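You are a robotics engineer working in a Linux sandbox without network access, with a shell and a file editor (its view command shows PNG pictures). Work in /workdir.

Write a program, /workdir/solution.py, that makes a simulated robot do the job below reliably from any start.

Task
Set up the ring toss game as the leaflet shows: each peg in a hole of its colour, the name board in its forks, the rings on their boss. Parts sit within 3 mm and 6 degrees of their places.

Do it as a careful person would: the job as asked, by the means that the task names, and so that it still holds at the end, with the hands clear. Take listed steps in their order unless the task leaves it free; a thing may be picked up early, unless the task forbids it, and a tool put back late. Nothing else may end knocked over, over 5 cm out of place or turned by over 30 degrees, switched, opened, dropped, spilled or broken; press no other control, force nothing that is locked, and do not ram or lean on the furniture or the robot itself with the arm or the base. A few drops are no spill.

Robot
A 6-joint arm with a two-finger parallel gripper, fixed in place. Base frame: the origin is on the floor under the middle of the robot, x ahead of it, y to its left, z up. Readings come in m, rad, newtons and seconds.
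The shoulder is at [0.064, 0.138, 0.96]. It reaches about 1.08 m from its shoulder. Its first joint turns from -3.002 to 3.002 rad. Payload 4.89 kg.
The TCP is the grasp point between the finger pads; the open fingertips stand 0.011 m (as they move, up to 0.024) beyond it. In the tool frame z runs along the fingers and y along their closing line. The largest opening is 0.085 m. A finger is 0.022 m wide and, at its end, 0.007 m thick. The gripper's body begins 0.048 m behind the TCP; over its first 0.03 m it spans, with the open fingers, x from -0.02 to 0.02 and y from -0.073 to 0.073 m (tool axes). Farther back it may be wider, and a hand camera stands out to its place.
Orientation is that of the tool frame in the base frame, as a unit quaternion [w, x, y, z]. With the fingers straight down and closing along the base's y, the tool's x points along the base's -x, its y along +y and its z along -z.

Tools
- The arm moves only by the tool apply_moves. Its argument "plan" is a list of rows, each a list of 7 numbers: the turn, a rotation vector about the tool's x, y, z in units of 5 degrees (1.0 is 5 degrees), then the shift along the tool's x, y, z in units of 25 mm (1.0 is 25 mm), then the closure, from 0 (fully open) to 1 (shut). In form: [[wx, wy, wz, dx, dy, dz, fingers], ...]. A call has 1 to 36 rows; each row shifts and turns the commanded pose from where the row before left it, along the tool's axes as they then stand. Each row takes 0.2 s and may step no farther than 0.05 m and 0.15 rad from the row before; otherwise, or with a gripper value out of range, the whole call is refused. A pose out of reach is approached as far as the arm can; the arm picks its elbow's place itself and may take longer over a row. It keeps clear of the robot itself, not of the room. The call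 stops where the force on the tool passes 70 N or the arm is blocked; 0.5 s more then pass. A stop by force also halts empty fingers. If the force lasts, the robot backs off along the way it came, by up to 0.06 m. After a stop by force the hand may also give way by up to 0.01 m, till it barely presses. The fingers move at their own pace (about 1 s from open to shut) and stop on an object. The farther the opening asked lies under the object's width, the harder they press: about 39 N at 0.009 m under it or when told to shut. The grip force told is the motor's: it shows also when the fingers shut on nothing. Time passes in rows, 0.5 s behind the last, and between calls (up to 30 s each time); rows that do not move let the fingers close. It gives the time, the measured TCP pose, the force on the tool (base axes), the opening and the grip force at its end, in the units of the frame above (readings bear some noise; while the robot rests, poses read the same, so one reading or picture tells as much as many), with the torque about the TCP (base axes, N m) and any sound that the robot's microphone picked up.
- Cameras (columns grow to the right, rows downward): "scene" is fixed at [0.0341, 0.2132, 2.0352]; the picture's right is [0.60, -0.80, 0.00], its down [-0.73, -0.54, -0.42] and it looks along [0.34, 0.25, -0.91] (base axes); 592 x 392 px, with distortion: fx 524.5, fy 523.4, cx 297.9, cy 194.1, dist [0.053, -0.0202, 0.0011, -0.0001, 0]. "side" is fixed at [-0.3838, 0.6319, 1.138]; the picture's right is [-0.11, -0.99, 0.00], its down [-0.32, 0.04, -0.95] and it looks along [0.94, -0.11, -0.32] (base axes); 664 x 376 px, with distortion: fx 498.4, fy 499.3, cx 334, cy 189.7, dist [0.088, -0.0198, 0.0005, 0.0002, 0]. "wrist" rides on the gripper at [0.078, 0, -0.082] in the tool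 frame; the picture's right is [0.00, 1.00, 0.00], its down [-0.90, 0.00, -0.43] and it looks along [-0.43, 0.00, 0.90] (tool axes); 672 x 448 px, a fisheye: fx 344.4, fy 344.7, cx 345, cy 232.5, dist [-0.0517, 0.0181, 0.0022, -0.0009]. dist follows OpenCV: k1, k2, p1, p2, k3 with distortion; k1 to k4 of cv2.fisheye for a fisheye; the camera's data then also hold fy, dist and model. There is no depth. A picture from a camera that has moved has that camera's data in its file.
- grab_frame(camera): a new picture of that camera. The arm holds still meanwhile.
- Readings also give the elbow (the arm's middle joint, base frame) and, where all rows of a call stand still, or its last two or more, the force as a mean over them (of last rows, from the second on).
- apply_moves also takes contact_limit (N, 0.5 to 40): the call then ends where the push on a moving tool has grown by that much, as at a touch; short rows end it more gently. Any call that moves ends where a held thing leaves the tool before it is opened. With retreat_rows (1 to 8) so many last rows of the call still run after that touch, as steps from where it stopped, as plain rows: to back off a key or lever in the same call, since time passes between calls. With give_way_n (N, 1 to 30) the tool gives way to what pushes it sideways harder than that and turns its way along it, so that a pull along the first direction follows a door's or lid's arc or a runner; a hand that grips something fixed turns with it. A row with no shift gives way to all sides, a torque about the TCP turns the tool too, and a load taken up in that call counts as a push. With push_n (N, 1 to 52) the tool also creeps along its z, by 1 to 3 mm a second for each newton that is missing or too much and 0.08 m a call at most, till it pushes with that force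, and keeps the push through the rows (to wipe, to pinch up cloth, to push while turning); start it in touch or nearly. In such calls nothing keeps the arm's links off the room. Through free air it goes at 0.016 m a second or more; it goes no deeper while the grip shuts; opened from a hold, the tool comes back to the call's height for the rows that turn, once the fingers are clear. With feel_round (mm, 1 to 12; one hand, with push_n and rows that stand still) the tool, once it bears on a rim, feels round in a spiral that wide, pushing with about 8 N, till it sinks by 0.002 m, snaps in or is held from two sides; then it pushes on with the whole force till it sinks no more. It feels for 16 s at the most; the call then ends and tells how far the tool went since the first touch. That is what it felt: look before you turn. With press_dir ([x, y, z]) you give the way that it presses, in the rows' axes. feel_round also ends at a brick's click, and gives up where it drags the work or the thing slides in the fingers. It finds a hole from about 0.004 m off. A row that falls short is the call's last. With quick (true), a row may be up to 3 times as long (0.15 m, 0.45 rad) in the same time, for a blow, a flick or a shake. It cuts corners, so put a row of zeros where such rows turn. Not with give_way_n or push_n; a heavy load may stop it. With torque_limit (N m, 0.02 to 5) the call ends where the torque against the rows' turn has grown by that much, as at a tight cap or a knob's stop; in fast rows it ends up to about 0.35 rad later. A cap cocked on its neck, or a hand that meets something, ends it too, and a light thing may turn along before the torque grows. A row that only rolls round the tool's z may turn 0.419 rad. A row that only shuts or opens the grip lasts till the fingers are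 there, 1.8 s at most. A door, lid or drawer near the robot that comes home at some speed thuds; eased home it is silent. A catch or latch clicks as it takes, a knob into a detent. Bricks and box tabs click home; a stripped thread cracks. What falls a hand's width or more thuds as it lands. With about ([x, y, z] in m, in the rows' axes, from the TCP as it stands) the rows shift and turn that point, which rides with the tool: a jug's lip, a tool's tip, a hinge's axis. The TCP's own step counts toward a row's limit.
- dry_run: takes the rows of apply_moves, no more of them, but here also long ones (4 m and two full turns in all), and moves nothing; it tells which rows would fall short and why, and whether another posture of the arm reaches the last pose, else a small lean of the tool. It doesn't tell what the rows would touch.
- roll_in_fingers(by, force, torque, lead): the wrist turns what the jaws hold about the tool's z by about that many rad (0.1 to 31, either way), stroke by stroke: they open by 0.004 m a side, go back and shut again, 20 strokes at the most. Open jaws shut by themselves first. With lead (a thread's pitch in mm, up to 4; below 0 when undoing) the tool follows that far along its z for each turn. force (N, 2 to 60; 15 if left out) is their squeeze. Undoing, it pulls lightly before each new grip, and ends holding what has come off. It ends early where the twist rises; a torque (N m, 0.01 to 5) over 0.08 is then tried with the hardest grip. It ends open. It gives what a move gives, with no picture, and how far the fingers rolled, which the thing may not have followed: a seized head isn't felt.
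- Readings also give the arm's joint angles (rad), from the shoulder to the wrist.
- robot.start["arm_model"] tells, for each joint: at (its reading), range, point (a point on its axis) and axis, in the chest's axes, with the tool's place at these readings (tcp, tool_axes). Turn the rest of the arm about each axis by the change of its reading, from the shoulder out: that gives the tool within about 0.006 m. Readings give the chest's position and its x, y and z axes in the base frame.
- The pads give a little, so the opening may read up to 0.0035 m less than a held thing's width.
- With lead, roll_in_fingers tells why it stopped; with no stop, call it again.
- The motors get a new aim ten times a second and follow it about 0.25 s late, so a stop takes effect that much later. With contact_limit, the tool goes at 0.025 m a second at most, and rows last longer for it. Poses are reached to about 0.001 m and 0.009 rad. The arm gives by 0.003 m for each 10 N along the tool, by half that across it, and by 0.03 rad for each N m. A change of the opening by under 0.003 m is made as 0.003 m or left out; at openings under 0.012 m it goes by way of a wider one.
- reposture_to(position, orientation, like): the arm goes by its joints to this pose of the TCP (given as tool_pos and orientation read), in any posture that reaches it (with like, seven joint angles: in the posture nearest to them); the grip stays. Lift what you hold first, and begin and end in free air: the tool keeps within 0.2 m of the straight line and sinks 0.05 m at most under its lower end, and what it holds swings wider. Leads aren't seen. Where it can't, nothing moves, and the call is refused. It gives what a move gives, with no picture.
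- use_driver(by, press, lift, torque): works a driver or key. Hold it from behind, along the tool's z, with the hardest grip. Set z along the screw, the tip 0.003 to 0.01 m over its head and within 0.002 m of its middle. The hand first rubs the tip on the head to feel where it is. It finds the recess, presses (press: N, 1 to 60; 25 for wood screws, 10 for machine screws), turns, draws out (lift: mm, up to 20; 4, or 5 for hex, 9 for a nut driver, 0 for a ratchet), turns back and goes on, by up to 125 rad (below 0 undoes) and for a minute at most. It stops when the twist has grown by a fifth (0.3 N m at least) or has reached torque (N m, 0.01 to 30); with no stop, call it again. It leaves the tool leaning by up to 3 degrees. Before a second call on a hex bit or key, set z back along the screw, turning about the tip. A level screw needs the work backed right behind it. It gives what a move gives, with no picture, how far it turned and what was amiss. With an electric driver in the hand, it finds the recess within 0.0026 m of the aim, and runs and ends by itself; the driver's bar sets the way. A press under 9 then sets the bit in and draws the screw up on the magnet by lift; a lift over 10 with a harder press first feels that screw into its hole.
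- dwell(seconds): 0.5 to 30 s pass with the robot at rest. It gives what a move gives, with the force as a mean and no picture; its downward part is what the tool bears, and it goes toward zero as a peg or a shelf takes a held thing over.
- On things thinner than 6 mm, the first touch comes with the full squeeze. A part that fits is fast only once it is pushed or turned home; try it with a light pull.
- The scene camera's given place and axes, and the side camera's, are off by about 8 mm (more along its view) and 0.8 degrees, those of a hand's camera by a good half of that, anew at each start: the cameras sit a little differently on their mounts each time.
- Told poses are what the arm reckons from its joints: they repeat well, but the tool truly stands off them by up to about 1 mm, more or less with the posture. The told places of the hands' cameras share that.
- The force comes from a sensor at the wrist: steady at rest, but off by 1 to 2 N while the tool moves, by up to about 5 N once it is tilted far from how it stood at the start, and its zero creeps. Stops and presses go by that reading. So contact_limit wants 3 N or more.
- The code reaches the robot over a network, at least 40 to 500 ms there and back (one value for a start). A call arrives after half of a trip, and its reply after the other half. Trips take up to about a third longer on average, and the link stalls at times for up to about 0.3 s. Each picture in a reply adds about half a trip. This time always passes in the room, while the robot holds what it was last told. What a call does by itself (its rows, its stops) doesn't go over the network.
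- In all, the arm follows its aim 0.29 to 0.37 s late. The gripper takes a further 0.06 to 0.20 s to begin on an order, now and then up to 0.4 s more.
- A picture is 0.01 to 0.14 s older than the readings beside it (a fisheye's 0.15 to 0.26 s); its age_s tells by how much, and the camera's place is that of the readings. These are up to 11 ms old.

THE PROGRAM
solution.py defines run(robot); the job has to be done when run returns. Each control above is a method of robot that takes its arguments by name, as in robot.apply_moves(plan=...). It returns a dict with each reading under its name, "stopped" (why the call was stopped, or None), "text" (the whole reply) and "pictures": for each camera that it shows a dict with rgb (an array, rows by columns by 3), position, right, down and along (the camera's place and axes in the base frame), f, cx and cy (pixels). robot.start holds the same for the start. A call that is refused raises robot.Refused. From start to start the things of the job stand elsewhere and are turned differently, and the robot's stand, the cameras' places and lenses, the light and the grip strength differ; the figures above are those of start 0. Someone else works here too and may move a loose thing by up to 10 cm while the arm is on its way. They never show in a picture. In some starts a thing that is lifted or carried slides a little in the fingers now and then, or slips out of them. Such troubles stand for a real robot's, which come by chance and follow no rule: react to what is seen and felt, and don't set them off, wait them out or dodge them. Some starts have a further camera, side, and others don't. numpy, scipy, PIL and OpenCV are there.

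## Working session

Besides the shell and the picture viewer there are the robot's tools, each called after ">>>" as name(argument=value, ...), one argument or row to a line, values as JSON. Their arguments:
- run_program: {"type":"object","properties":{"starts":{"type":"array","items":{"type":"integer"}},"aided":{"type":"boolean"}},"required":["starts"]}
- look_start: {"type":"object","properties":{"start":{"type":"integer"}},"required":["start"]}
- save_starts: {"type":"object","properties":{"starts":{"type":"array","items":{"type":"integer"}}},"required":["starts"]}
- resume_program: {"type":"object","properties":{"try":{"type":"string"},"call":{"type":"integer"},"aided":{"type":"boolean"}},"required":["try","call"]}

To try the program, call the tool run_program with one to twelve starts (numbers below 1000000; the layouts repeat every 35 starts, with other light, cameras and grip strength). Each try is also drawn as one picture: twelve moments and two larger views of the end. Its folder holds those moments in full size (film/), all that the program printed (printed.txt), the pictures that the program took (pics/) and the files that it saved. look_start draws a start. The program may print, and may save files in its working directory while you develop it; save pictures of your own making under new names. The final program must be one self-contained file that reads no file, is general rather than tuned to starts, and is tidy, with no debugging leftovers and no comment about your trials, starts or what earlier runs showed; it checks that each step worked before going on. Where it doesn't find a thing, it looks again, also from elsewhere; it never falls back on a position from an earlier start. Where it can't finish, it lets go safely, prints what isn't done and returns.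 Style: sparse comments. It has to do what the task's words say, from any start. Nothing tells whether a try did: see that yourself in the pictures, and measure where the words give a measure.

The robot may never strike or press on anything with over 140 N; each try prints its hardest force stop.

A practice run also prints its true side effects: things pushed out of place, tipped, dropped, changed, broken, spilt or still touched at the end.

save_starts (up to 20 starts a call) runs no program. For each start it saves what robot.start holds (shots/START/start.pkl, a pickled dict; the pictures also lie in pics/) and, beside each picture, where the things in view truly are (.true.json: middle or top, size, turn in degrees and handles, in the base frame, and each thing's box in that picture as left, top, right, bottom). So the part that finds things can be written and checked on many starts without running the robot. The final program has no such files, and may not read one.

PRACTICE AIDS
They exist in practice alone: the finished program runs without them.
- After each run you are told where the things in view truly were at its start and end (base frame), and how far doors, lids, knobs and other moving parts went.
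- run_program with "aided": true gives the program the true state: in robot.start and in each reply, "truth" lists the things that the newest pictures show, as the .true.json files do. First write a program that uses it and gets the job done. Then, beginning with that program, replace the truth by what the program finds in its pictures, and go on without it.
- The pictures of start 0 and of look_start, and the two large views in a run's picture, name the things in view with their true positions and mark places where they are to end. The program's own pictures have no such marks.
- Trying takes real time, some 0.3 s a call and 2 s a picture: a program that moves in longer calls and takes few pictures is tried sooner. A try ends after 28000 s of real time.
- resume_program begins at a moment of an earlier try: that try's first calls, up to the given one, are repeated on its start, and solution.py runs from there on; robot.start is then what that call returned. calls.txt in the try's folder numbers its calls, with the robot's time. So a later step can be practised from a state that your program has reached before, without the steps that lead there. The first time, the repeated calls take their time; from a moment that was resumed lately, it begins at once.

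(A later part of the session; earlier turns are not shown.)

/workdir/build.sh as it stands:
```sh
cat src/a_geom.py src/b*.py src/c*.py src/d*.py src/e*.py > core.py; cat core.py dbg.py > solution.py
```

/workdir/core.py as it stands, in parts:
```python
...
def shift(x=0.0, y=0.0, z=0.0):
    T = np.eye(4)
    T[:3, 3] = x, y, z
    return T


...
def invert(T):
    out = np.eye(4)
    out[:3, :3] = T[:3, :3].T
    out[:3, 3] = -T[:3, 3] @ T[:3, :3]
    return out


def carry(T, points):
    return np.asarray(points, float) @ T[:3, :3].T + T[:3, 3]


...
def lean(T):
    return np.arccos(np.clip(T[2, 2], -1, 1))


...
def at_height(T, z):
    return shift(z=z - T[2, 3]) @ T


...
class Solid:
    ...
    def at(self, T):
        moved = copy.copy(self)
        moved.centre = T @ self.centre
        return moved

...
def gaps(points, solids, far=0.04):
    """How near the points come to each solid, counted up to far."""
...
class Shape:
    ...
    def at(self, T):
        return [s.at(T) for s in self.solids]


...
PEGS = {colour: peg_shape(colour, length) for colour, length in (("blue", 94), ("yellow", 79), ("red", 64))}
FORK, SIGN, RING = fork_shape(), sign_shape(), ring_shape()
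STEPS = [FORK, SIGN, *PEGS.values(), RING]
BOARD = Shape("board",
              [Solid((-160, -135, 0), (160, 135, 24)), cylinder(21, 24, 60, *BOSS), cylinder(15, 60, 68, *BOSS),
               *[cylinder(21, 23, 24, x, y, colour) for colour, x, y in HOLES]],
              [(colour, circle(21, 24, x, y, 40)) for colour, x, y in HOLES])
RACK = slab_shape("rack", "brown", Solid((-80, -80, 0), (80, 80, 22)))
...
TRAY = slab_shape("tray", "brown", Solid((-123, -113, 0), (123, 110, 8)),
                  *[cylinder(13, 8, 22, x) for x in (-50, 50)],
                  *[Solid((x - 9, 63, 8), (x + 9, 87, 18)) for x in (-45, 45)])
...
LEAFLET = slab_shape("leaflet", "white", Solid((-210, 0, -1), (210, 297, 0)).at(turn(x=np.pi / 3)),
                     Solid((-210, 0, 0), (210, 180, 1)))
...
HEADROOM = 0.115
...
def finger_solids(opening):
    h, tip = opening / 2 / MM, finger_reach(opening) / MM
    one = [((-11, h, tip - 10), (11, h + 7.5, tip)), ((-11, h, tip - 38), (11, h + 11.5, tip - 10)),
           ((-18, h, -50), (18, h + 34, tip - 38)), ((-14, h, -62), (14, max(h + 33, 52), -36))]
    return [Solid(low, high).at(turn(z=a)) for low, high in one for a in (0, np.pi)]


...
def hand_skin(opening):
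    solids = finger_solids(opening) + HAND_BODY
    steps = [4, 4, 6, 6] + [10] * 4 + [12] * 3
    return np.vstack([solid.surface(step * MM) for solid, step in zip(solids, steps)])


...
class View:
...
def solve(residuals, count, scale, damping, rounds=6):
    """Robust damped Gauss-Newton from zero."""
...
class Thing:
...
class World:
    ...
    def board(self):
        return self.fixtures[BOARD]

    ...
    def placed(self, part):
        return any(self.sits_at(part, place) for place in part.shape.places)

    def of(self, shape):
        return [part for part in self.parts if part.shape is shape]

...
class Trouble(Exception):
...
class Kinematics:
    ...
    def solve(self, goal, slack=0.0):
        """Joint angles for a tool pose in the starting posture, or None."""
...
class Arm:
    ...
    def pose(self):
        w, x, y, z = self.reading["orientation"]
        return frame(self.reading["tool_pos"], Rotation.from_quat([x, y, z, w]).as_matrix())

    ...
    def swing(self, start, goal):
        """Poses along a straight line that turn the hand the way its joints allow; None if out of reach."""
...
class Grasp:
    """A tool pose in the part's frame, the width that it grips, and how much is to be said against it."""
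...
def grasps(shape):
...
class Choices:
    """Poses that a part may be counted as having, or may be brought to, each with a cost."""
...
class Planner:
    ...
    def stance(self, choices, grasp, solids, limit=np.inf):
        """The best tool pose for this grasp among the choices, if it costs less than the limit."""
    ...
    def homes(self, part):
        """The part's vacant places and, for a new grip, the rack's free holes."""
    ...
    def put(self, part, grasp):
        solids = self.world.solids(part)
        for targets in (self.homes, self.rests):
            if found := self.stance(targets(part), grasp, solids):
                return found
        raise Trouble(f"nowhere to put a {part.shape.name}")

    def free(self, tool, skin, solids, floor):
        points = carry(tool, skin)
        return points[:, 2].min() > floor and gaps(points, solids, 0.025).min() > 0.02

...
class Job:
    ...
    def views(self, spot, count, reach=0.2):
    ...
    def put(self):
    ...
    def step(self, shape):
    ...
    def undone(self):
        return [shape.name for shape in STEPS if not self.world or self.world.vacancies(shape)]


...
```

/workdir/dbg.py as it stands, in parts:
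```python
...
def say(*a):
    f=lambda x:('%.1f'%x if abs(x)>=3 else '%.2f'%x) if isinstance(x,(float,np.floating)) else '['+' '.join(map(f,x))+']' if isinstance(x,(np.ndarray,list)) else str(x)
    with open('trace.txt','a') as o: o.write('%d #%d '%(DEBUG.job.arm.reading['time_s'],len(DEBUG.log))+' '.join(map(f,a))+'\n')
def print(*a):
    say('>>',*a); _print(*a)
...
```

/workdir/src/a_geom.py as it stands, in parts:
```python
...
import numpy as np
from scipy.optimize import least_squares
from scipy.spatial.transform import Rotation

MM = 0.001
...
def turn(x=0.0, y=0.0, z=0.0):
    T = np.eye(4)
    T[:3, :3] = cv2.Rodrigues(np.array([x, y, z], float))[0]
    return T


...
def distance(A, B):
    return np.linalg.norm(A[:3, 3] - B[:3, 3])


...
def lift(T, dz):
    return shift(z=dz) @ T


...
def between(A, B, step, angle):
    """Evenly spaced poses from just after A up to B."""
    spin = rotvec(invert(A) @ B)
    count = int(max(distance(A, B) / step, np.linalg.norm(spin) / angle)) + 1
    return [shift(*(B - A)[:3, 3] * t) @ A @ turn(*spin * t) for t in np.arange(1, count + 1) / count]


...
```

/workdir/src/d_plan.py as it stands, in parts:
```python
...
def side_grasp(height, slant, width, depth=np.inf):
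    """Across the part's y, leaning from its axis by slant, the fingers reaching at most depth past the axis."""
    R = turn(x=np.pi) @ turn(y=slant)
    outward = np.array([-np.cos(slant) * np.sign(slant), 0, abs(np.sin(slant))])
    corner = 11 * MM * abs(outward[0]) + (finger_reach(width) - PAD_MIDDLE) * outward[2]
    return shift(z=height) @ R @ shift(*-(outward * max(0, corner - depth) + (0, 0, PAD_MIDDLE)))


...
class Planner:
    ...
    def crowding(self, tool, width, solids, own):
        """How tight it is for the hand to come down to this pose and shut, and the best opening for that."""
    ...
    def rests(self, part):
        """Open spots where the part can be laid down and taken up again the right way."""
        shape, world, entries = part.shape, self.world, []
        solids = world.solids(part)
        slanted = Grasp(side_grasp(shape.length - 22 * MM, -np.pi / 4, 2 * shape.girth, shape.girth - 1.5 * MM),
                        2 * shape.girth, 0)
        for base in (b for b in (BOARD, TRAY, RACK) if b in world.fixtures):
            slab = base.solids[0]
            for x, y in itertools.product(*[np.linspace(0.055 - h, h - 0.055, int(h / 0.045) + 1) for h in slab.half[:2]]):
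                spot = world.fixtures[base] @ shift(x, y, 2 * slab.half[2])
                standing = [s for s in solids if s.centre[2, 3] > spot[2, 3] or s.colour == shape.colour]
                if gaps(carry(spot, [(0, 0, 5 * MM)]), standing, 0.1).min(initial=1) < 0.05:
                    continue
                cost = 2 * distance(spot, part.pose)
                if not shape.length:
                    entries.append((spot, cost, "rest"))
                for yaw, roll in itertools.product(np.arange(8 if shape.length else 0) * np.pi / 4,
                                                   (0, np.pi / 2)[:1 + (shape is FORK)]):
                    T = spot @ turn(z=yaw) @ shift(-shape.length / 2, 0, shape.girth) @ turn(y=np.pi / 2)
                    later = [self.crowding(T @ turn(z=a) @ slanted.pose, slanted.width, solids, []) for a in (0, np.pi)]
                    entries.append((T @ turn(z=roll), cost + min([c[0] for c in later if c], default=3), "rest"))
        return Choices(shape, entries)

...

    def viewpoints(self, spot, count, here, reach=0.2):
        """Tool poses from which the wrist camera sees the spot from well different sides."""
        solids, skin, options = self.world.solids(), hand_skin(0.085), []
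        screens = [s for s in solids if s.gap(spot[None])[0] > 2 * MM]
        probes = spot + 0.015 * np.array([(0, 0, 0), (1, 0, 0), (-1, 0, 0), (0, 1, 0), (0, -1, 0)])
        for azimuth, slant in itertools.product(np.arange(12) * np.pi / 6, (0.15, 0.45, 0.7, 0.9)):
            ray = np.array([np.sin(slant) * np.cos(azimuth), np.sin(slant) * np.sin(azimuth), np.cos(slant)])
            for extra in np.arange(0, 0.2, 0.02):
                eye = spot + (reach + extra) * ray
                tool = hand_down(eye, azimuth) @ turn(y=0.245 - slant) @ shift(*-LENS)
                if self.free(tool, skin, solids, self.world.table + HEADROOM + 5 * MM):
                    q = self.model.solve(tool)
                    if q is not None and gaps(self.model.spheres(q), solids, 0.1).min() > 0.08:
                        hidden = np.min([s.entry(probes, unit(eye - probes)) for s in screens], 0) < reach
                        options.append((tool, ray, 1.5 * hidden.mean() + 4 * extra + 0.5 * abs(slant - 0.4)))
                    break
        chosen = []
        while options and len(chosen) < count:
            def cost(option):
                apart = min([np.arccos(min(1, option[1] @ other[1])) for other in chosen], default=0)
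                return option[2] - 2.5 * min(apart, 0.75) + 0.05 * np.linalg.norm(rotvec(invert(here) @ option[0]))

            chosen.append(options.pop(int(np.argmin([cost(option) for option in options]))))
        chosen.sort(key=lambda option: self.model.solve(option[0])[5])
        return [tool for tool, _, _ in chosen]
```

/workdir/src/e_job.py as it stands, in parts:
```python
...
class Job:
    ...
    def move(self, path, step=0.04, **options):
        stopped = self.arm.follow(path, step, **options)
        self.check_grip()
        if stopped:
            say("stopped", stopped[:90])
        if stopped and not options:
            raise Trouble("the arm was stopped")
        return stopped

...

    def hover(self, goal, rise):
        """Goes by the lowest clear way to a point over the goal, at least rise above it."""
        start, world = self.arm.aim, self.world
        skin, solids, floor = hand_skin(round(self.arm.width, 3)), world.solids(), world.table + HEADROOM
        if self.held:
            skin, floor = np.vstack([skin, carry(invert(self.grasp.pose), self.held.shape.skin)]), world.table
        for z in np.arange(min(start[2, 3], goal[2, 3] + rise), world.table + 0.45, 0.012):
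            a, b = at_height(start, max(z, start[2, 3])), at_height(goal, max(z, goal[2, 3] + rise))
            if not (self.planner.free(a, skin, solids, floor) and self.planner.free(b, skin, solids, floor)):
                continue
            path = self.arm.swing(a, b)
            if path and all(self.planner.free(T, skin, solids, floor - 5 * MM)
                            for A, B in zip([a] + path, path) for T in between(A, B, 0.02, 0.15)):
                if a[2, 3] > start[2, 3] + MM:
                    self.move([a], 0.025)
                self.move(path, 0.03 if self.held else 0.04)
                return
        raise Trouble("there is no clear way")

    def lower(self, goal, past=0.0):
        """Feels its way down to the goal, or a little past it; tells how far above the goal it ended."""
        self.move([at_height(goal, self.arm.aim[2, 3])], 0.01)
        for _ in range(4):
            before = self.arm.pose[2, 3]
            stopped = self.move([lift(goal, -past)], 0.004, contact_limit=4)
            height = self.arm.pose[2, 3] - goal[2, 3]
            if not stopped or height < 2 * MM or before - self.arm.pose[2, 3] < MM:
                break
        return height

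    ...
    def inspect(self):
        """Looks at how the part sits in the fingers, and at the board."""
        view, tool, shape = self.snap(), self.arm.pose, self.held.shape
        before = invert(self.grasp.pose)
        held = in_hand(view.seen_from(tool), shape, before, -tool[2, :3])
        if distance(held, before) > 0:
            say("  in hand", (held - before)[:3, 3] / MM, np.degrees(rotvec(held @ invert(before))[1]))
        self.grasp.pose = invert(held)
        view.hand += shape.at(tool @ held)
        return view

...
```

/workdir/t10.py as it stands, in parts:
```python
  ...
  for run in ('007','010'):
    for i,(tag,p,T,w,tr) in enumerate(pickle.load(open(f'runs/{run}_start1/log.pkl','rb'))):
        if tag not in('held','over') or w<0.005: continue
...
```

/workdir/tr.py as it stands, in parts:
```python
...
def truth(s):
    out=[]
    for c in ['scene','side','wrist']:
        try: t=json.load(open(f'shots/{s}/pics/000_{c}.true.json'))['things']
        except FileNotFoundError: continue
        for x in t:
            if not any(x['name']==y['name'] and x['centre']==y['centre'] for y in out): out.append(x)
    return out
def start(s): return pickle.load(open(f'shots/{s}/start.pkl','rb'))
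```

View /workdir/runs/012_start1/film.png

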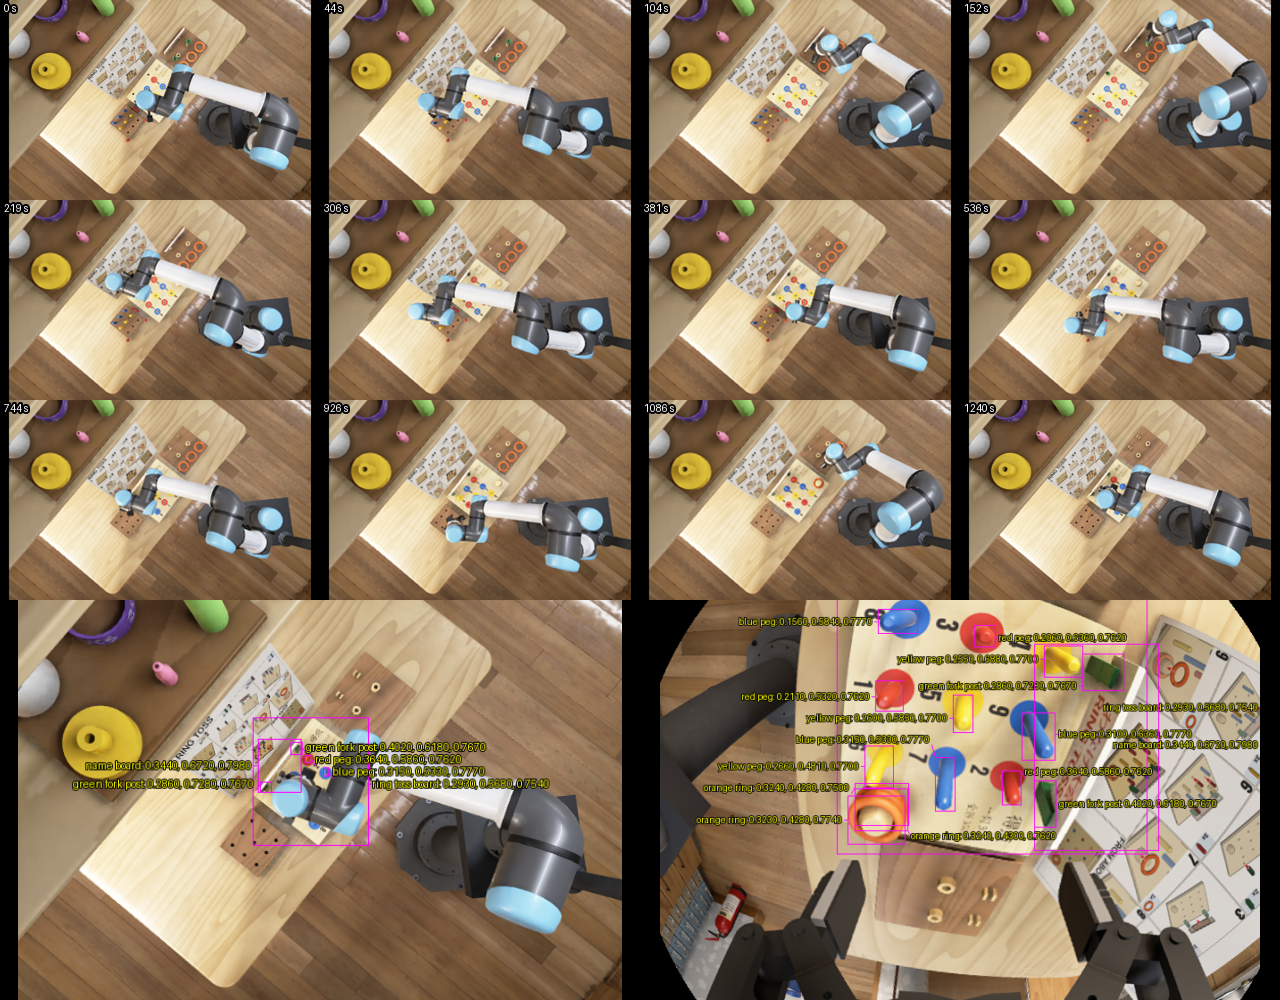

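```bash
cd /workdir && cat tr.py | head -30; cat > rp.py <<'EOF'
import pickle,glob,sys
from core import *
import core, tr
core.say=lambda *a:None
SH={s.name:s for s in STEPS+[BOARD,RACK,TRAY,LEAFLET]}
def load(run):
    d=glob.glob('runs/'+run+'*')[0]
    return pickle.load(open(d+'/log.pkl','rb')), int(d.split('start')[1])
def world(e):
    w=World(e['fix']['board']); w.fixtures={SH[k]:v for k,v in e['fix'].items()}; w.located={SH[k] for k in e['loc']}
    w.parts=[Thing(SH[n],T) for n,T in e['parts']]; return w
def view(e):
    p=dict(e['pic']); p['rgb']=cv2.imdecode(p['rgb'],1)
    return View(p,e['mount'],[s.at(e['tool']) for s in finger_solids(e['width'])])
def planner(e,s):
    return Planner(Kinematics(tr.start(s%35)),world(e))
def bf(w,T):
    E=invert(w.board)@T; return 'xyz %s axis %s'%(np.round(E[:3,3]*1000,1),np.round(E[:3,2],2))
def sheet(ims,n=3,k=1.0,out='v/a.png'):
    ims=[cv2.resize(np.clip(i,0,255).astype(np.uint8),None,fx=k,fy=k,interpolation=cv2.INTER_AREA) for i in ims]
    while len(ims)%n: ims.append(ims[0]*0)
    cv2.imwrite(out,np.vstack([np.hstack(ims[i:i+n]) for i in range(0,len(ims),n)]))
def show(L,idx,n=3,k=0.66):
    ims=[]
    for i in idx:
        im=np.ascontiguousarray(view(L[i]).rgb[...,::-1]).astype(np.uint8); cv2.putText(im,'%d t%d'%(i,L[i]['t']),(5,25),0,0.8,(255,255,255),2); ims.append(im)
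    sheet(ims,n,k)
EOF
cat > t20.py <<'EOF'
from rp import *
L,s=load('012_start0')
for i in (86,93):
    P=planner(L[i],s); w=P.world
    part=[p for p in w.of(PEGS['red']) if not w.placed(p)][0]; print(bf(w,part.pose))
    solids=w.solids(part); st=Choices(part.shape,[(part.pose,0,'pick')]); H=P.homes(part)
    for g in grasps(part.shape):
        t=P.stance(st,g,solids)
        if t:
            p=P.stance(H,g,solids)
            print('slant %d h %.0f cost %.1f take %.2f tilt %.0f'%(np.degrees(np.pi-lean(g.pose))*np.sign(g.pose[2,0]),g.pose[2,3]*1000,g.cost,t.cost,np.degrees(np.pi-lean(t.tool))), p and (round(p.cost,2),p.kind))
show(L,[84,86,88,90,93,94,98,100,101])
EOF
python3 t20.py | grep -v None | head -50;  python3 t20.py | grep None | awk '{print $2}' | sort | uniq -c | tr '\n' ' '
```

```text
import json, pickle, numpy as np
def truth(s):
    out=[]
    for c in ['scene','side','wrist']:
        try: t=json.load(open(f'shots/{s}/pics/000_{c}.true.json'))['things']
        except FileNotFoundError: continue
        for x in t:
            if not any(x['name']==y['name'] and x['centre']==y['centre'] for y in out): out.append(x)
    return out
def start(s): return pickle.load(open(f'shots/{s}/start.pkl','rb'))
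xyz [-313.9  102.5    8. ] axis [0.17 0.99 0.  ]
xyz [-279.5   24.3   30. ] axis [-0.74  0.67  0.  ]
slant 74 h 52 cost 1.0 take 0.80 tilt 15 (np.float64(2.0), 'place')
slant 74 h 42 cost 1.2 take 0.80 tilt 15 (np.float64(2.18), 'place')
      2 -74      10 -89       6 0      10 89       6 90 
```

View /workdir/v/a.png

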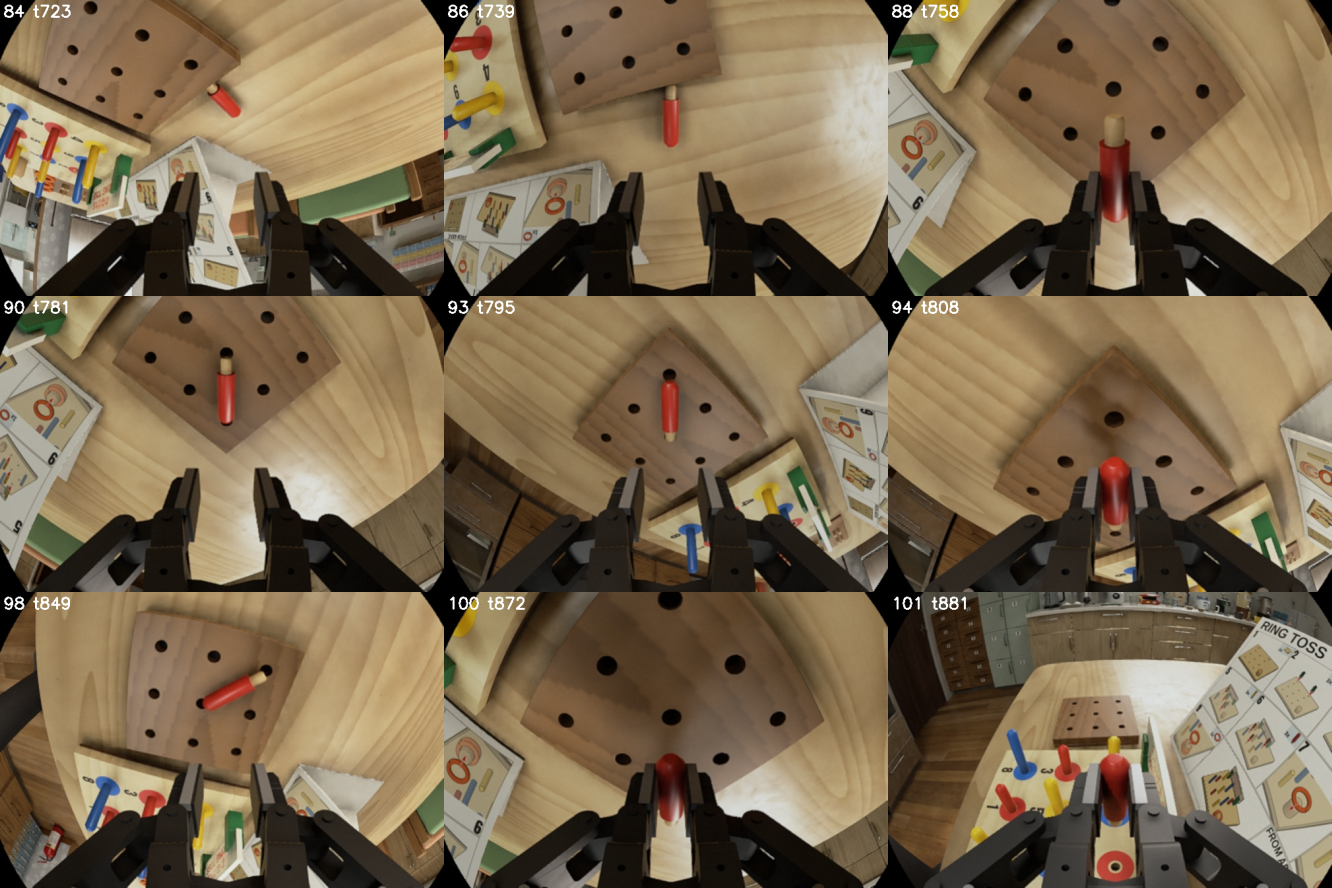

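```bash
cd /workdir && cat > t21.py <<'EOF'
from rp import *
L,s=load('012_start0')
e=L[94]; P=planner(e,s); w=P.world
class Rb: start=tr.start(s)
job=Job(Rb); job.world=w; job.planner=P; job.arm.aim=e['tool']; job.held=Thing(SH[e['held'][0]],np.eye(4)); job.grasp=Grasp(e['held'][1],0.016,0)
job.arm.reading=dict(job.arm.reading,gripper_width=0.016)
st=P.put(job.held,job.grasp); print(st.kind,bf(w,st.tool),P.model.solve(st.tool),P.model.solve(e['tool']))
start,goal=e['tool'],st.tool
skin=np.vstack([hand_skin(0.016), carry(invert(job.grasp.pose), job.held.shape.skin)]); solids=w.solids()
for z in np.arange(start[2,3], w.table + 0.45, 0.036):
    a, b = at_height(start, max(z, start[2, 3])), at_height(goal, max(z, goal[2, 3] + 0.055))
    path=job.arm.swing(a,b)
    print(round(z-w.table,3),P.free(a,skin,solids,w.table),P.free(b,skin,solids,w.table),path and [P.free(T,skin,solids,w.table) for T in path],P.model.solve(b,1))
EOF
python3 t21.py
```

```text
place xyz [60.  62.  61.2] axis [-0.97  0.   -0.26] [0.3142696  1.02075859 1.25834349 1.30359005 0.48636169 0.53937352] [1.16037405 1.2329032  0.46312758 1.45123937 1.67388966 2.74686348]
0.074 True False [np.True_, np.False_, np.False_, np.False_, np.False_] [0.31426975 0.93660245 1.26021243 1.22130122 0.48636224 0.53937194]
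0.11 True False [np.True_, np.False_, np.False_, np.False_, np.False_] [0.31426975 0.93660245 1.26021243 1.22130122 0.48636224 0.53937194]
0.146 True True [np.True_, np.True_, np.False_, np.False_, np.True_] [0.3142698  0.89419904 1.25309185 1.17177671 0.48636243 0.53937142]
0.182 True True None [0.31426985 0.84781569 1.237039   1.10933999 0.4863626  0.53937092]
0.218 True True None [0.31426989 0.80614431 1.21260486 1.04323408 0.48636274 0.53937052]
0.254 True True None [0.31426992 0.76958767 1.17954672 0.97361899 0.48636285 0.53937023]
0.29 True True None [0.31426995 0.73858627 1.13747916 0.90054985 0.48636293 0.53937004]
0.326 True True None [0.31426998 0.71364563 1.08580557 0.82393555 0.48636298 0.53936997]
0.362 True True None [0.31427003 0.69538863 1.02360252 0.74347557 0.486363   0.53937004]
0.398 True True None [0.31427009 0.68465431 0.94941275 0.6585518  0.48636296 0.53937034]
0.434 True True None [0.31426994 0.68269075 0.86084607 0.56802793 0.48636192 0.53937653]
```

```bash
cd /workdir && cat > t22.py <<'EOF'
from rp import *
L,s=load('012_start1')
show(L,[114,115,116,117,118,119])
for i in (116,117,118,119):
    w=world(L[i]); print(i,L[i]['width'],bf(w,L[i]['tool']),[bf(w,p.pose) for p in w.of(RING)])
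K=Kinematics(tr.start(1)); print(K.range)
EOF
python3 t22.py; awk -F'[ :]' '1' runs/012_start1/calls.txt | sed -n '412,426p' | cut -c1-200
```

```text
116 0.0708 xyz [312.8 -38.6  63.1] axis [ 0.  0. -1.] ['xyz [396.  -41.9   8. ] axis [0. 0. 1.]', 'xyz [118. -80.  24.] axis [0. 0. 1.]']
117 0.012 xyz [394.  -42.6 138.6] axis [-0.2  -0.04 -0.98] ['xyz [396.  -41.9   8. ] axis [0. 0. 1.]', 'xyz [118. -80.  24.] axis [0. 0. 1.]']
118 0.012 xyz [396.5 -40.4 138.6] axis [ 0.06  0.19 -0.98] ['xyz [396.  -41.9   8. ] axis [0. 0. 1.]', 'xyz [118. -80.  24.] axis [0. 0. 1.]']
119 0.0848 xyz [396.1 -41.4 151.7] axis [ 0.  0. -1.] ['xyz [396.2 -41.5   8. ] axis [0. 0. 1.]', 'xyz [118. -80.  24.] axis [0. 0. 1.]', 'xyz [288.5 -43.9   8. ] axis [0. 0. 1.]']
[[-2.96706  2.96706]
 [-1.65806  1.95477]
 [ 0.03491  2.86234]
 [-1.15192  4.76475]
 [-2.96706  2.96706]
 [-3.05433  3.05433]]
412 1072.2 s apply_moves
413 1074.6 s apply_moves
414 1076.8 s apply_moves
415 1078.4 s apply_moves
416 1080.0 s apply_moves
417 1080.4 s grab_frame
418 1082.8 s apply_moves
419 1084.7 s apply_moves
420 1086.3 s apply_moves
421 1088.7 s apply_moves
422 1090.5 s apply_moves
423 1095.5 s apply_moves
424 1097.1 s apply_moves
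425 1097.5 s grab_frame
426 1099.3 s apply_moves
```

View /workdir/v/a.png

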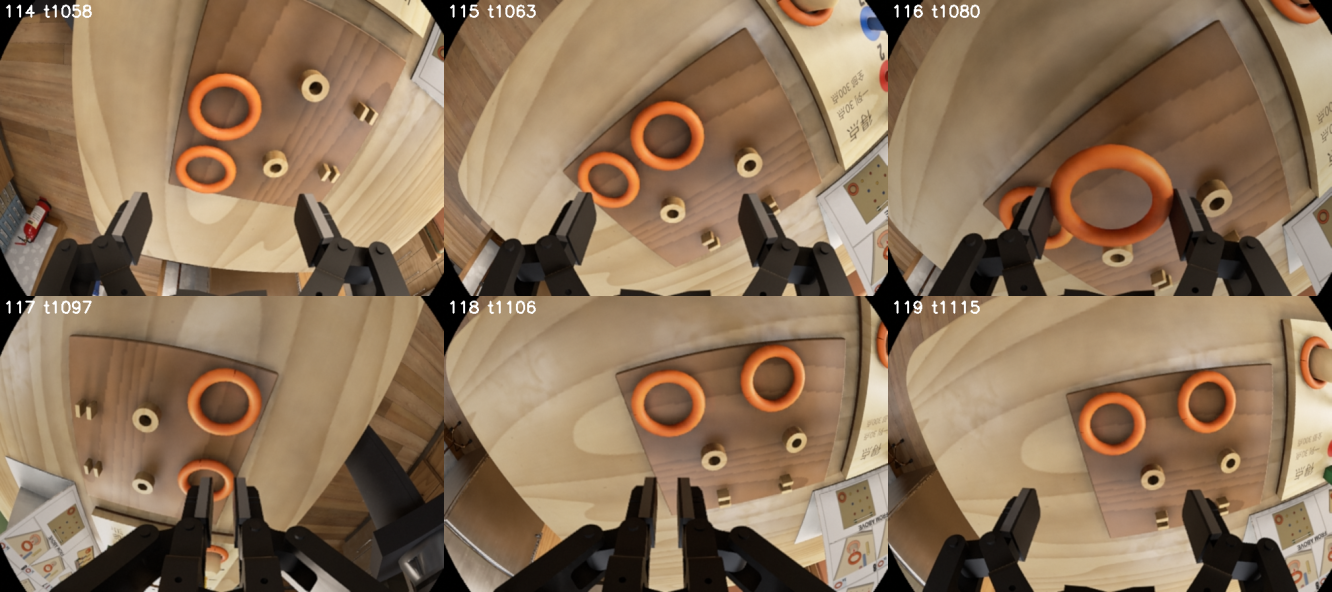

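```bash
cd /workdir && cat runs/012_start1/printed.txt | cut -c1-200; python3 - <<'EOF'
import re
p='src/d_plan.py'; s=open(p).read()
s=s.replace("outward = np.array([-np.cos(slant) * np.sign(slant), 0, abs(np.sin(slant))])","outward = np.sign(slant) * np.array([np.cos(slant), 0, np.sin(slant)])")
s=s.replace("""        slanted = Grasp(side_grasp(shape.length - 22 * MM, -np.pi / 4, 2 * shape.girth, shape.girth - 1.5 * MM),
                        2 * shape.girth, 0)
""","""        regrasp = side_grasp(shape.length - 14 * MM, np.pi / 3, 2 * shape.girth, shape.girth - 1.5 * MM)
""")
s=s.replace("""                    later = [self.crowding(T @ turn(z=a) @ slanted.pose, slanted.width, solids, []) for a in (0, np.pi)]
                    entries.append((T @ turn(z=roll), cost + min([c[0] for c in later if c], default=3), "rest"))
""","""                    later = self.crowding(T @ regrasp, 2 * shape.girth, solids, [])
                    entries.append((T @ turn(z=roll), cost + (later[0] if later else 3), "rest"))
""")
s=s.replace("""    def viewpoints(""","""    def arch(self, path, skin, floor):
        \"\"\"The path raised into the lowest arch that clears everything, or None.\"\"\"
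        solids, heights = self.world.solids(), []
        for T in path:
            z = max(T[2, 3], floor + MM - (carry(T, skin)[:, 2].min() - T[2, 3]))
            while not self.free(at_height(T, z), skin, solids, floor):
                z += 0.01
            heights.append(z)
        heights = np.r_[heights[0], maximum_filter1d(heights, 5)[1:-1], heights[-1]]
        for i, j in itertools.combinations(range(len(path)), 2):
            heights[i:j + 1] = np.maximum(heights[i:j + 1], np.linspace(heights[i], heights[j], j + 1 - i))
        path = [at_height(T, z) for T, z in zip(path, heights)]
        return path if all(self.model.solve(T, slack=0.15) is not None for T in path[1:]) else None

    def viewpoints(""")
open(p,'w').write(s)
p='src/a_geom.py'; s=open(p).read()
s=s.replace("from scipy.optimize import least_squares\n","from scipy.ndimage import maximum_filter1d\n")
open(p,'w').write(s)
p='src/e_job.py'; s=open(p).read()
a=s.index("    def hover("); b=s.index("    def lower(")
s=s[:a]+'''    def hover(self, goal, rise):
        """Goes by the lowest clear way to a point over the goal, at least rise above it."""
        start, skin, floor = self.arm.aim, hand_skin(round(self.arm.width, 3)), self.world.table + HEADROOM
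        if self.held:
            skin, floor = np.vstack([skin, carry(invert(self.grasp.pose), self.held.shape.skin)]), self.world.table
        corners = self.arm.swing(start, lift(goal, rise)) or []
        line = [T for A, B in zip([start] + corners, corners) for T in between(A, B, 0.025, 0.12)]
        path = line and self.planner.arch([start] + line, skin, floor)
        if not path:
            raise Trouble("there is no clear way")
        if path[0][2, 3] > start[2, 3] + MM:
            self.move(path[:1], 0.025)
        if not np.allclose(path[0], path[-1], atol=1e-4):
            self.move(path[1:], 0.03 if self.held else 0.045)

'''+s[b:]
s=s.replace('''        if stopped:
            say("stopped", stopped[:90])
''','''        if stopped and "as much as was asked" not in stopped:
            say("stopped", stopped[:120])
''')
s=s.replace("if distance(held, before) > 0:","if distance(held, before) > 1e-4:")
open(p,'w').write(s)
EOF
grep -n least_squares src/*.py; sh build.sh; python3 t20.py | grep -v None | head -50
```

```text
Trying again: a ring slipped out of the fingers.
The game is set up.
real 1448s cpu 70s pics 134
xyz [-313.9  102.5    8. ] axis [0.17 0.99 0.  ]
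xyz [-279.5   24.3   30. ] axis [-0.74  0.67  0.  ]
slant 74 h 43 cost 0.4 take 0.82 tilt 15 (np.float64(2.1), 'place')
slant 74 h 43 cost 1.0 take 0.53 tilt 15 (np.float64(1.97), 'place')
slant 74 h 51 cost 0.5 take 0.82 tilt 15 (np.float64(2.01), 'place')
slant 74 h 51 cost 1.1 take 0.53 tilt 15 (np.float64(1.88), 'place')
slant 74 h 33 cost 0.6 take 0.82 tilt 15 (np.float64(3.4), 'rack')
slant 74 h 33 cost 1.2 take 0.53 tilt 15 (np.float64(3.4), 'rack')
```

```bash
cd /workdir && cat t11.py; python3 -c "
import tr
for s in (4,9,27):
    for t in tr.truth(s):
        if 'red' in t['name'] or 'fork' in t['name'] or 'toss' in t['name']: print(s,{k:v for k,v in t.items() if k!='box'})
" | cut -c1-250
```

```text
from core import *; import tr, time, sys
np.set_printoptions(precision=1,suppress=True,linewidth=150)
# planner test on the true layouts (lying parts: the tenon is taken as pointing at the rack)
def world(s):
    T=tr.truth(s); b=[x for x in T if x['name']=='ring toss board'][0]; B=shift(*b['centre'][:2],0.72)@turn(z=np.radians(b['yaw'])); W=World(B)
    y=[x for x in T if x['name']=='yellow peg']; sg=[x for x in T if x['name']=='name board'][0]
    W.fixtures[RACK]=shift(*np.mean([x['centre'][:2] for x in y],0),0.72)@turn(z=np.radians(y[0]['yaw'])); W.fixtures[TRAY]=shift(*sg['centre'][:2],0.72)@turn(z=np.radians(sg['yaw']))@shift(0,-0.076); W.located={RACK,TRAY}
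    for x in T:
        sh=[k for k in STEPS if k.name in x['name']]
        if not sh or x['tilt'] or 'toss' in x['name']: continue
        W.parts.append(Thing(sh[0],shift(*x['centre'][:2],x['foot_top_z'][0])@turn(z=np.radians(x['yaw']))))
    return W
if __name__=='__main__':
  for s in map(int,sys.argv[1:]):
    W=world(s); P=Planner(Kinematics(tr.start(s)),W); o=[]
    for sh in STEPS:
        for p in sorted(W.of(sh),key=lambda p:np.linalg.norm(p.middle)):
            t=time.time(); n=len(P.viewpoints(p.middle,2,np.eye(4))); t1=time.time()
            try:
                g,st=P.pick(p); W.parts.remove(p); pt=P.put(p,g); p.pose=pt.part; W.parts.append(p)
                o.append('%s v%d %d/%d %s c%.1f+%.1f %.1f+%.1fs'%(sh.name[:3],n,round(np.degrees(np.pi-lean(st.tool))),round(np.degrees(np.pi-lean(pt.tool))),pt.kind[0],st.cost,pt.cost,t1-t,time.time()-t1))
            except Trouble as e: o.append(str(e))
    print(s,' | '.join(o))
4 {'name': 'ring toss board', 'centre': [0.265, 0.549, 0.754], 'size': [0.32, 0.27, 0.068], 'yaw': -45.0, 'tilt': 0, 'foot_top_z': [0.72, 0.788]}
4 {'name': 'red peg', 'centre': [0.18, 0.705, 0.746], 'size': [0.016, 0.016, 0.064], 'yaw': 66.0, 'tilt': 43, 'foot_top_z': [0.715, 0.777]}
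4 {'name': 'red peg', 'centre': [0.128, 0.675, 0.752], 'size': [0.016, 0.016, 0.064], 'yaw': -134.0, 'tilt': 0, 'foot_top_z': [0.72, 0.784]}
4 {'name': 'red peg', 'centre': [0.013, 0.852, 0.728], 'size': [0.016, 0.016, 0.064], 'yaw': 46.0, 'tilt': 90, 'foot_top_z': [0.718, 0.738]}
4 {'name': 'green fork post', 'centre': [0.509, 0.41, 0.766], 'size': [0.02, 0.022, 0.075], 'yaw': -45.0, 'tilt': 0, 'foot_top_z': [0.728, 0.803]}
4 {'name': 'green fork post', 'centre': [0.58, 0.34, 0.766], 'size': [0.02, 0.022, 0.075], 'yaw': -45.0, 'tilt': 0, 'foot_top_z': [0.728, 0.803]}
9 {'name': 'ring toss board', 'centre': [0.437, 0.571, 0.754], 'size': [0.32, 0.27, 0.068], 'yaw': -44.0, 'tilt': 0, 'foot_top_z': [0.72, 0.788]}
9 {'name': 'red peg', 'centre': [0.3, 0.703, 0.752], 'size': [0.016, 0.016, 0.064], 'yaw': -33.0, 'tilt': 0, 'foot_top_z': [0.72, 0.784]}
9 {'name': 'red peg', 'centre': [0.257, 0.664, 0.752], 'size': [0.016, 0.016, 0.064], 'yaw': -124.0, 'tilt': 0, 'foot_top_z': [0.72, 0.784]}
9 {'name': 'red peg', 'centre': [0.361, 0.764, 0.728], 'size': [0.016, 0.016, 0.064], 'yaw': 85.0, 'tilt': 90, 'foot_top_z': [0.716, 0.739]}
9 {'name': 'green fork post', 'centre': [0.609, 0.445, 0.765], 'size': [0.02, 0.022, 0.075], 'yaw': 11.0, 'tilt': 0, 'foot_top_z': [0.728, 0.803]}
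9 {'name': 'green fork post', 'centre': [0.721, 0.339, 0.766], 'size': [0.02, 0.022, 0.075], 'yaw': -45.0, 'tilt': 0, 'foot_top_z': [0.728, 0.803]}
27 {'name': 'ring toss board', 'centre': [0.431, 0.565, 0.754], 'size': [0.32, 0.27, 0.068], 'yaw': -44.0, 'tilt': 0, 'foot_top_z': [0.72, 0.788]}
27 {'name': 'red peg', 'centre': [0.31, 0.691, 0.742], 'size': [0.016, 0.016, 0.064], 'yaw': 36.0, 'tilt': 53, 'foot_top_z': [0.715, 0.769]}
27 {'name': 'red peg', 'centre': [0.251, 0.661, 0.752], 'size': [0.016, 0.016, 0.064], 'yaw': 120.0, 'tilt': 0, 'foot_top_z': [0.72, 0.784]}
27 {'name': 'red peg', 'centre': [0.129, 0.75, 0.728], 'size': [0.016, 0.016, 0.064], 'yaw': -50.0, 'tilt': 90, 'foot_top_z': [0.718, 0.738]}
27 {'name': 'green fork post', 'centre': [0.566, 0.455, 0.73], 'size': [0.02, 0.022, 0.075], 'yaw': 13.0, 'tilt': 90, 'foot_top_z': [0.72, 0.74]}
27 {'name': 'green fork post', 'centre': [0.721, 0.339, 0.766], 'size': [0.02, 0.022, 0.075], 'yaw': -45.0, 'tilt': 0, 'foot_top_z': [0.728, 0.803]}
```

```bash
cd /workdir && cat > dry.py <<'EOF'
from rp import *
import t11, time
def build(s,rng):
    W=t11.world(s)
    for x in tr.truth(s):
        sh=[k for k in STEPS if k.name in x['name']]
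        if not sh or not x['tilt'] or 'toss' in x['name']: continue
        sh=sh[0]; opts=[]
        for a in np.radians(np.arange(0,360,5)):
            T=shift(*x['centre'])@turn(z=a)@turn(y=np.radians(x['tilt']))@shift(z=-sh.length/2)
            g=gaps(carry(T,sh.skin),W.solids()[1:]); g=g[g>-1].min()
            opts.append((abs(g) if x['tilt']<85 else max(0,-g-0.0005)+rng.random()*1e-5,a,T))
        W.parts.append(Thing(sh,min(opts,key=lambda o:o[0])[2]))
    return W
class FakeArm(Arm):
    def __init__(s,robot):
        s.robot=robot; s.reading=dict(robot.start); s.model=Kinematics(robot.start); s.closure=0; s.aim=Arm.pose.fget(s); s.w=0.085; s.rows=0; s.low=1
    pose=property(lambda s:s.aim); width=property(lambda s:s.w)
    def follow(s,path,step=0.04,**o):
        for g in path:
            s.rows+=len(between(s.aim,g,step,min(0.13,6*step))); s.aim=g
            q=s.model.solve(g,0.2)
            if q is None: print('  UNREACHABLE',g[:3,3])
            else: r=np.array(s.reading['joint angles']); r[s.model.joints]=q; s.reading['joint angles']=r
        s.rows+=5
    def grip(s,o): s.w=o if o else s.want
class Dry(Job):
    def __init__(s,W,st):
        class Rb: start=st
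        Job.__init__(s,Rb); s.arm=FakeArm(Rb); s.world=W; s.planner=Planner(s.arm.model,W); s.out=[]; s.last_seen=W.board[:3,3]
        pick=s.planner.pick
        def p(part):
            g,t=pick(part); s.arm.want=g.width; s.out.append('%s%s %d'%(part.shape.name[:3],'' if lean(part.pose)<.1 else '(t%d%s)'%(np.degrees(lean(part.pose)),' ends' if g.width>.03 else ''),round(np.degrees(np.pi-lean(t.tool))))); return g,t
        s.planner.pick=p
    def snap(s): return None
    def look(s,spot,count,radius):
        n=len(s.views(spot,count,0.2+radius/2))
        if n<count: s.out.append('VIEWS %d/%d'%(n,count))
    def inspect(s): return None
    def lower(s,goal,past=0): s.move([goal],0.004); return 0
    def seat(s,target,kind):
        s.out[-1]+='/%d%s'%(round(np.degrees(np.pi-lean(target@s.grasp.pose))),'' if kind=='place' else ' '+kind); return Job.seat(s,target,kind)
core.painted_share=lambda *a:(5,0)
World.track_board=lambda *a:False
if __name__=='__main__':
  for a in sys.argv[1:]:
    s=int(a); t=time.time(); J=Dry(build(s%35,np.random.default_rng(s)),tr.start(s%35)); core.print=lambda m:J.out.append(m)
    for sh in STEPS:
        if len(J.world.of(sh))<len(sh.places): sh_places=sh.places; sh.places=sh.places; J.out.append('missing '+sh.name); continue
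        J.step(sh)
    print(s,'%ds rows %d'%(time.time()-t,J.arm.rows),J.undone(),' | '.join(o for o in J.out if not o.endswith(' 0/0')),flush=True)
EOF
export OMP_NUM_THREADS=1 OPENBLAS_NUM_THREADS=1; (timeout 550 python3 dry.py $(seq 0 2 34) > d0.txt 2>&1 &) ; timeout 550 python3 dry.py $(seq 1 2 33) > d1.txt 2>&1; sleep 15; cat d0.txt d1.txt | sort -n | cut -c1-330
```

```text
  UNREACHABLE [0.2 0.7 1. ]
  UNREACHABLE [0.2 0.7 1. ]
  UNREACHABLE [0.2 0.7 1. ]
  UNREACHABLE [0.2 0.7 1. ]
  UNREACHABLE [0.2 0.7 1.1]
  UNREACHABLE [0.2 0.7 1.1]
  UNREACHABLE [0.2 0.7 1.1]
  UNREACHABLE [0.2 0.7 1.2]
  UNREACHABLE [0.2 0.7 1.2]
  UNREACHABLE [0.2 0.7 1.2]
  UNREACHABLE [0.2 0.7 1.3]
  UNREACHABLE [0.2 0.7 1.3]
  UNREACHABLE [0.2 0.7 1.3]
  UNREACHABLE [0.2 0.7 1.3]
  UNREACHABLE [0.2 0.7 1.4]
  UNREACHABLE [0.2 0.7 1.4]
  UNREACHABLE [0.2 0.7 1.4]
  UNREACHABLE [0.2 0.7 1.5]
  UNREACHABLE [0.2 0.7 1.5]
  UNREACHABLE [0.2 0.7 1.5]
  UNREACHABLE [0.2 0.7 1.6]
  UNREACHABLE [0.2 0.7 1.6]
  UNREACHABLE [0.2 0.7 1.6]
  UNREACHABLE [0.2 0.7 1.6]
  UNREACHABLE [0.2 0.7 1.7]
  UNREACHABLE [0.2 0.7 1.7]
  UNREACHABLE [0.2 0.7 1.7]
  UNREACHABLE [0.2 0.7 1.8]
  UNREACHABLE [0.2 0.7 1.8]
  UNREACHABLE [0.2 0.7 1.8]
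0 22s rows 3314 [] red(t90) 0/0 rest | red(t90) 30/60
1 26s rows 3366 [] red(t90 ends) 0/0 rest | red(t90) 45/45
2 24s rows 3423 [] red(t90) 30/60 | red(t90) 0/0 rest | red(t90) 30/60
3 19s rows 2581 ['red peg', 'ring'] red(t90) 30/60 | Trying again: there is no clear way. | Trying again: there is no clear way. | Trying again: there is no clear way. | Trying again: there is no clear way. | Trying again: there is no clear way. | Trying again: there is no clear way. | Trying again: there is no clear way. | Tryi
4 19s rows 3260 [] red(t43) 16/30 | red(t90) 30/60
5 16s rows 2949 [] 
6 17s rows 3068 [] blu 15/15 | red(t90) 30/60
7 19s rows 2981 [] blu 15/15 | red(t90) 30/60
8 22s rows 3262 [] red(t90) 0/0 rest | red(t90) 45/45
9 26s rows 3356 [] red(t90 ends) 0/0 rest | red(t90) 30/60
10 23s rows 3019 [] red 15/15 | red(t53) 25/30 | red(t57) 17/45
11 20s rows 3089 [] blu 15/15 | red(t90) 30/60
12 16s rows 2896 [] blu 15/15 | blu 15/15
13 28s rows 3180 [] blu 15/15 | blu 15/15 | blu 15/15 | yel 15/15 | red 30/30 | red(t90) 30/30 rest | red(t90) 30/60
14 24s rows 3120 [] blu 15/15 | blu 15/15 | blu 15/15 | yel 15/15 | red(t90) 30/30 rest | red(t90) 45/45
15 24s rows 3444 [] red(t44) 1/45 | red(t90) 30/60 | red(t90) 0/0 rest | red(t90) 30/60
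16 18s rows 2858 [] blu 15/15 | blu 15/15 | yel 15/15 | red 15/15
17 26s rows 3351 [] red(t90) 15 | Trying again: there is no clear way. | red(t90) 30/60
18 19s rows 3164 [] red(t54) 14/45 | red(t90) 45/45
19 21s rows 3067 [] blu 15/15 | red 15/15 | red(t52) 14/45 | red(t90) 30/60
20 30s rows 3398 [] for(t90 ends) 0/0 rest | for(t90) 45/45 | red(t52) 13/45 | red(t52) 8/45 | red(t90) 45/45
21 26s rows 3365 [] red(t54) 9/45 | red(t90) 0/0 rest | red(t90) 45/45
22 25s rows 3086 [] blu 15/15 | blu 15/15 | yel 15/15 | red 30/30 | red(t50) 6/45 | red(t59) 13/60
23 21s rows 3076 [] red(t46) 1/45
24 19s rows 3010 [] blu 15/15 | red(t55) 25/45
25 30s rows 3439 [] red(t90) 15/75 | red(t90) 15 | Trying again: there is no clear way. | red(t90) 45/45
26 30s rows 3344 [] red(t45) 11/45 | red(t90) 15 | Trying again: there is no clear way. | red(t90) 30/60
27 29s rows 3509 [] for(t90 ends) 0/0 rest | for(t90) 45/45 | red(t53) 25/30 | red(t90) 30/60
28 18s rows 2988 [] blu 15/15 | blu 15/15 | yel 15/15
29 31s rows 3332 [] for(t90) 0/0 rest | for(t90) 45/45 | blu 15/15 | red 15/15 | red(t52) 13/45
30 17s rows 3115 [] red(t90) 30/60
31 26s rows 3167 [] for(t90) 45/45 | blu 15/15 | red(t44) 11/45 | red(t48) 3/45
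32 17s rows 3120 [] 
33 35s rows 3499 [] blu 15/15 | red(t90) 0/0 rest | red(t90) 30/60 | Trying again: there is no clear way. | red(t90) 30/60 | red(t90) 30/60
34 77s rows 4602 ['fork'] Trying again: no room to grip a fork. | Trying again: no room to grip a fork. | Trying again: no room to grip a fork. | Trying again: no room to grip a fork. | Trying again: no room to grip a fork. | Trying again: no room to grip a fork. | Trying again: no room to grip a fork. | Trying again: no room to
```

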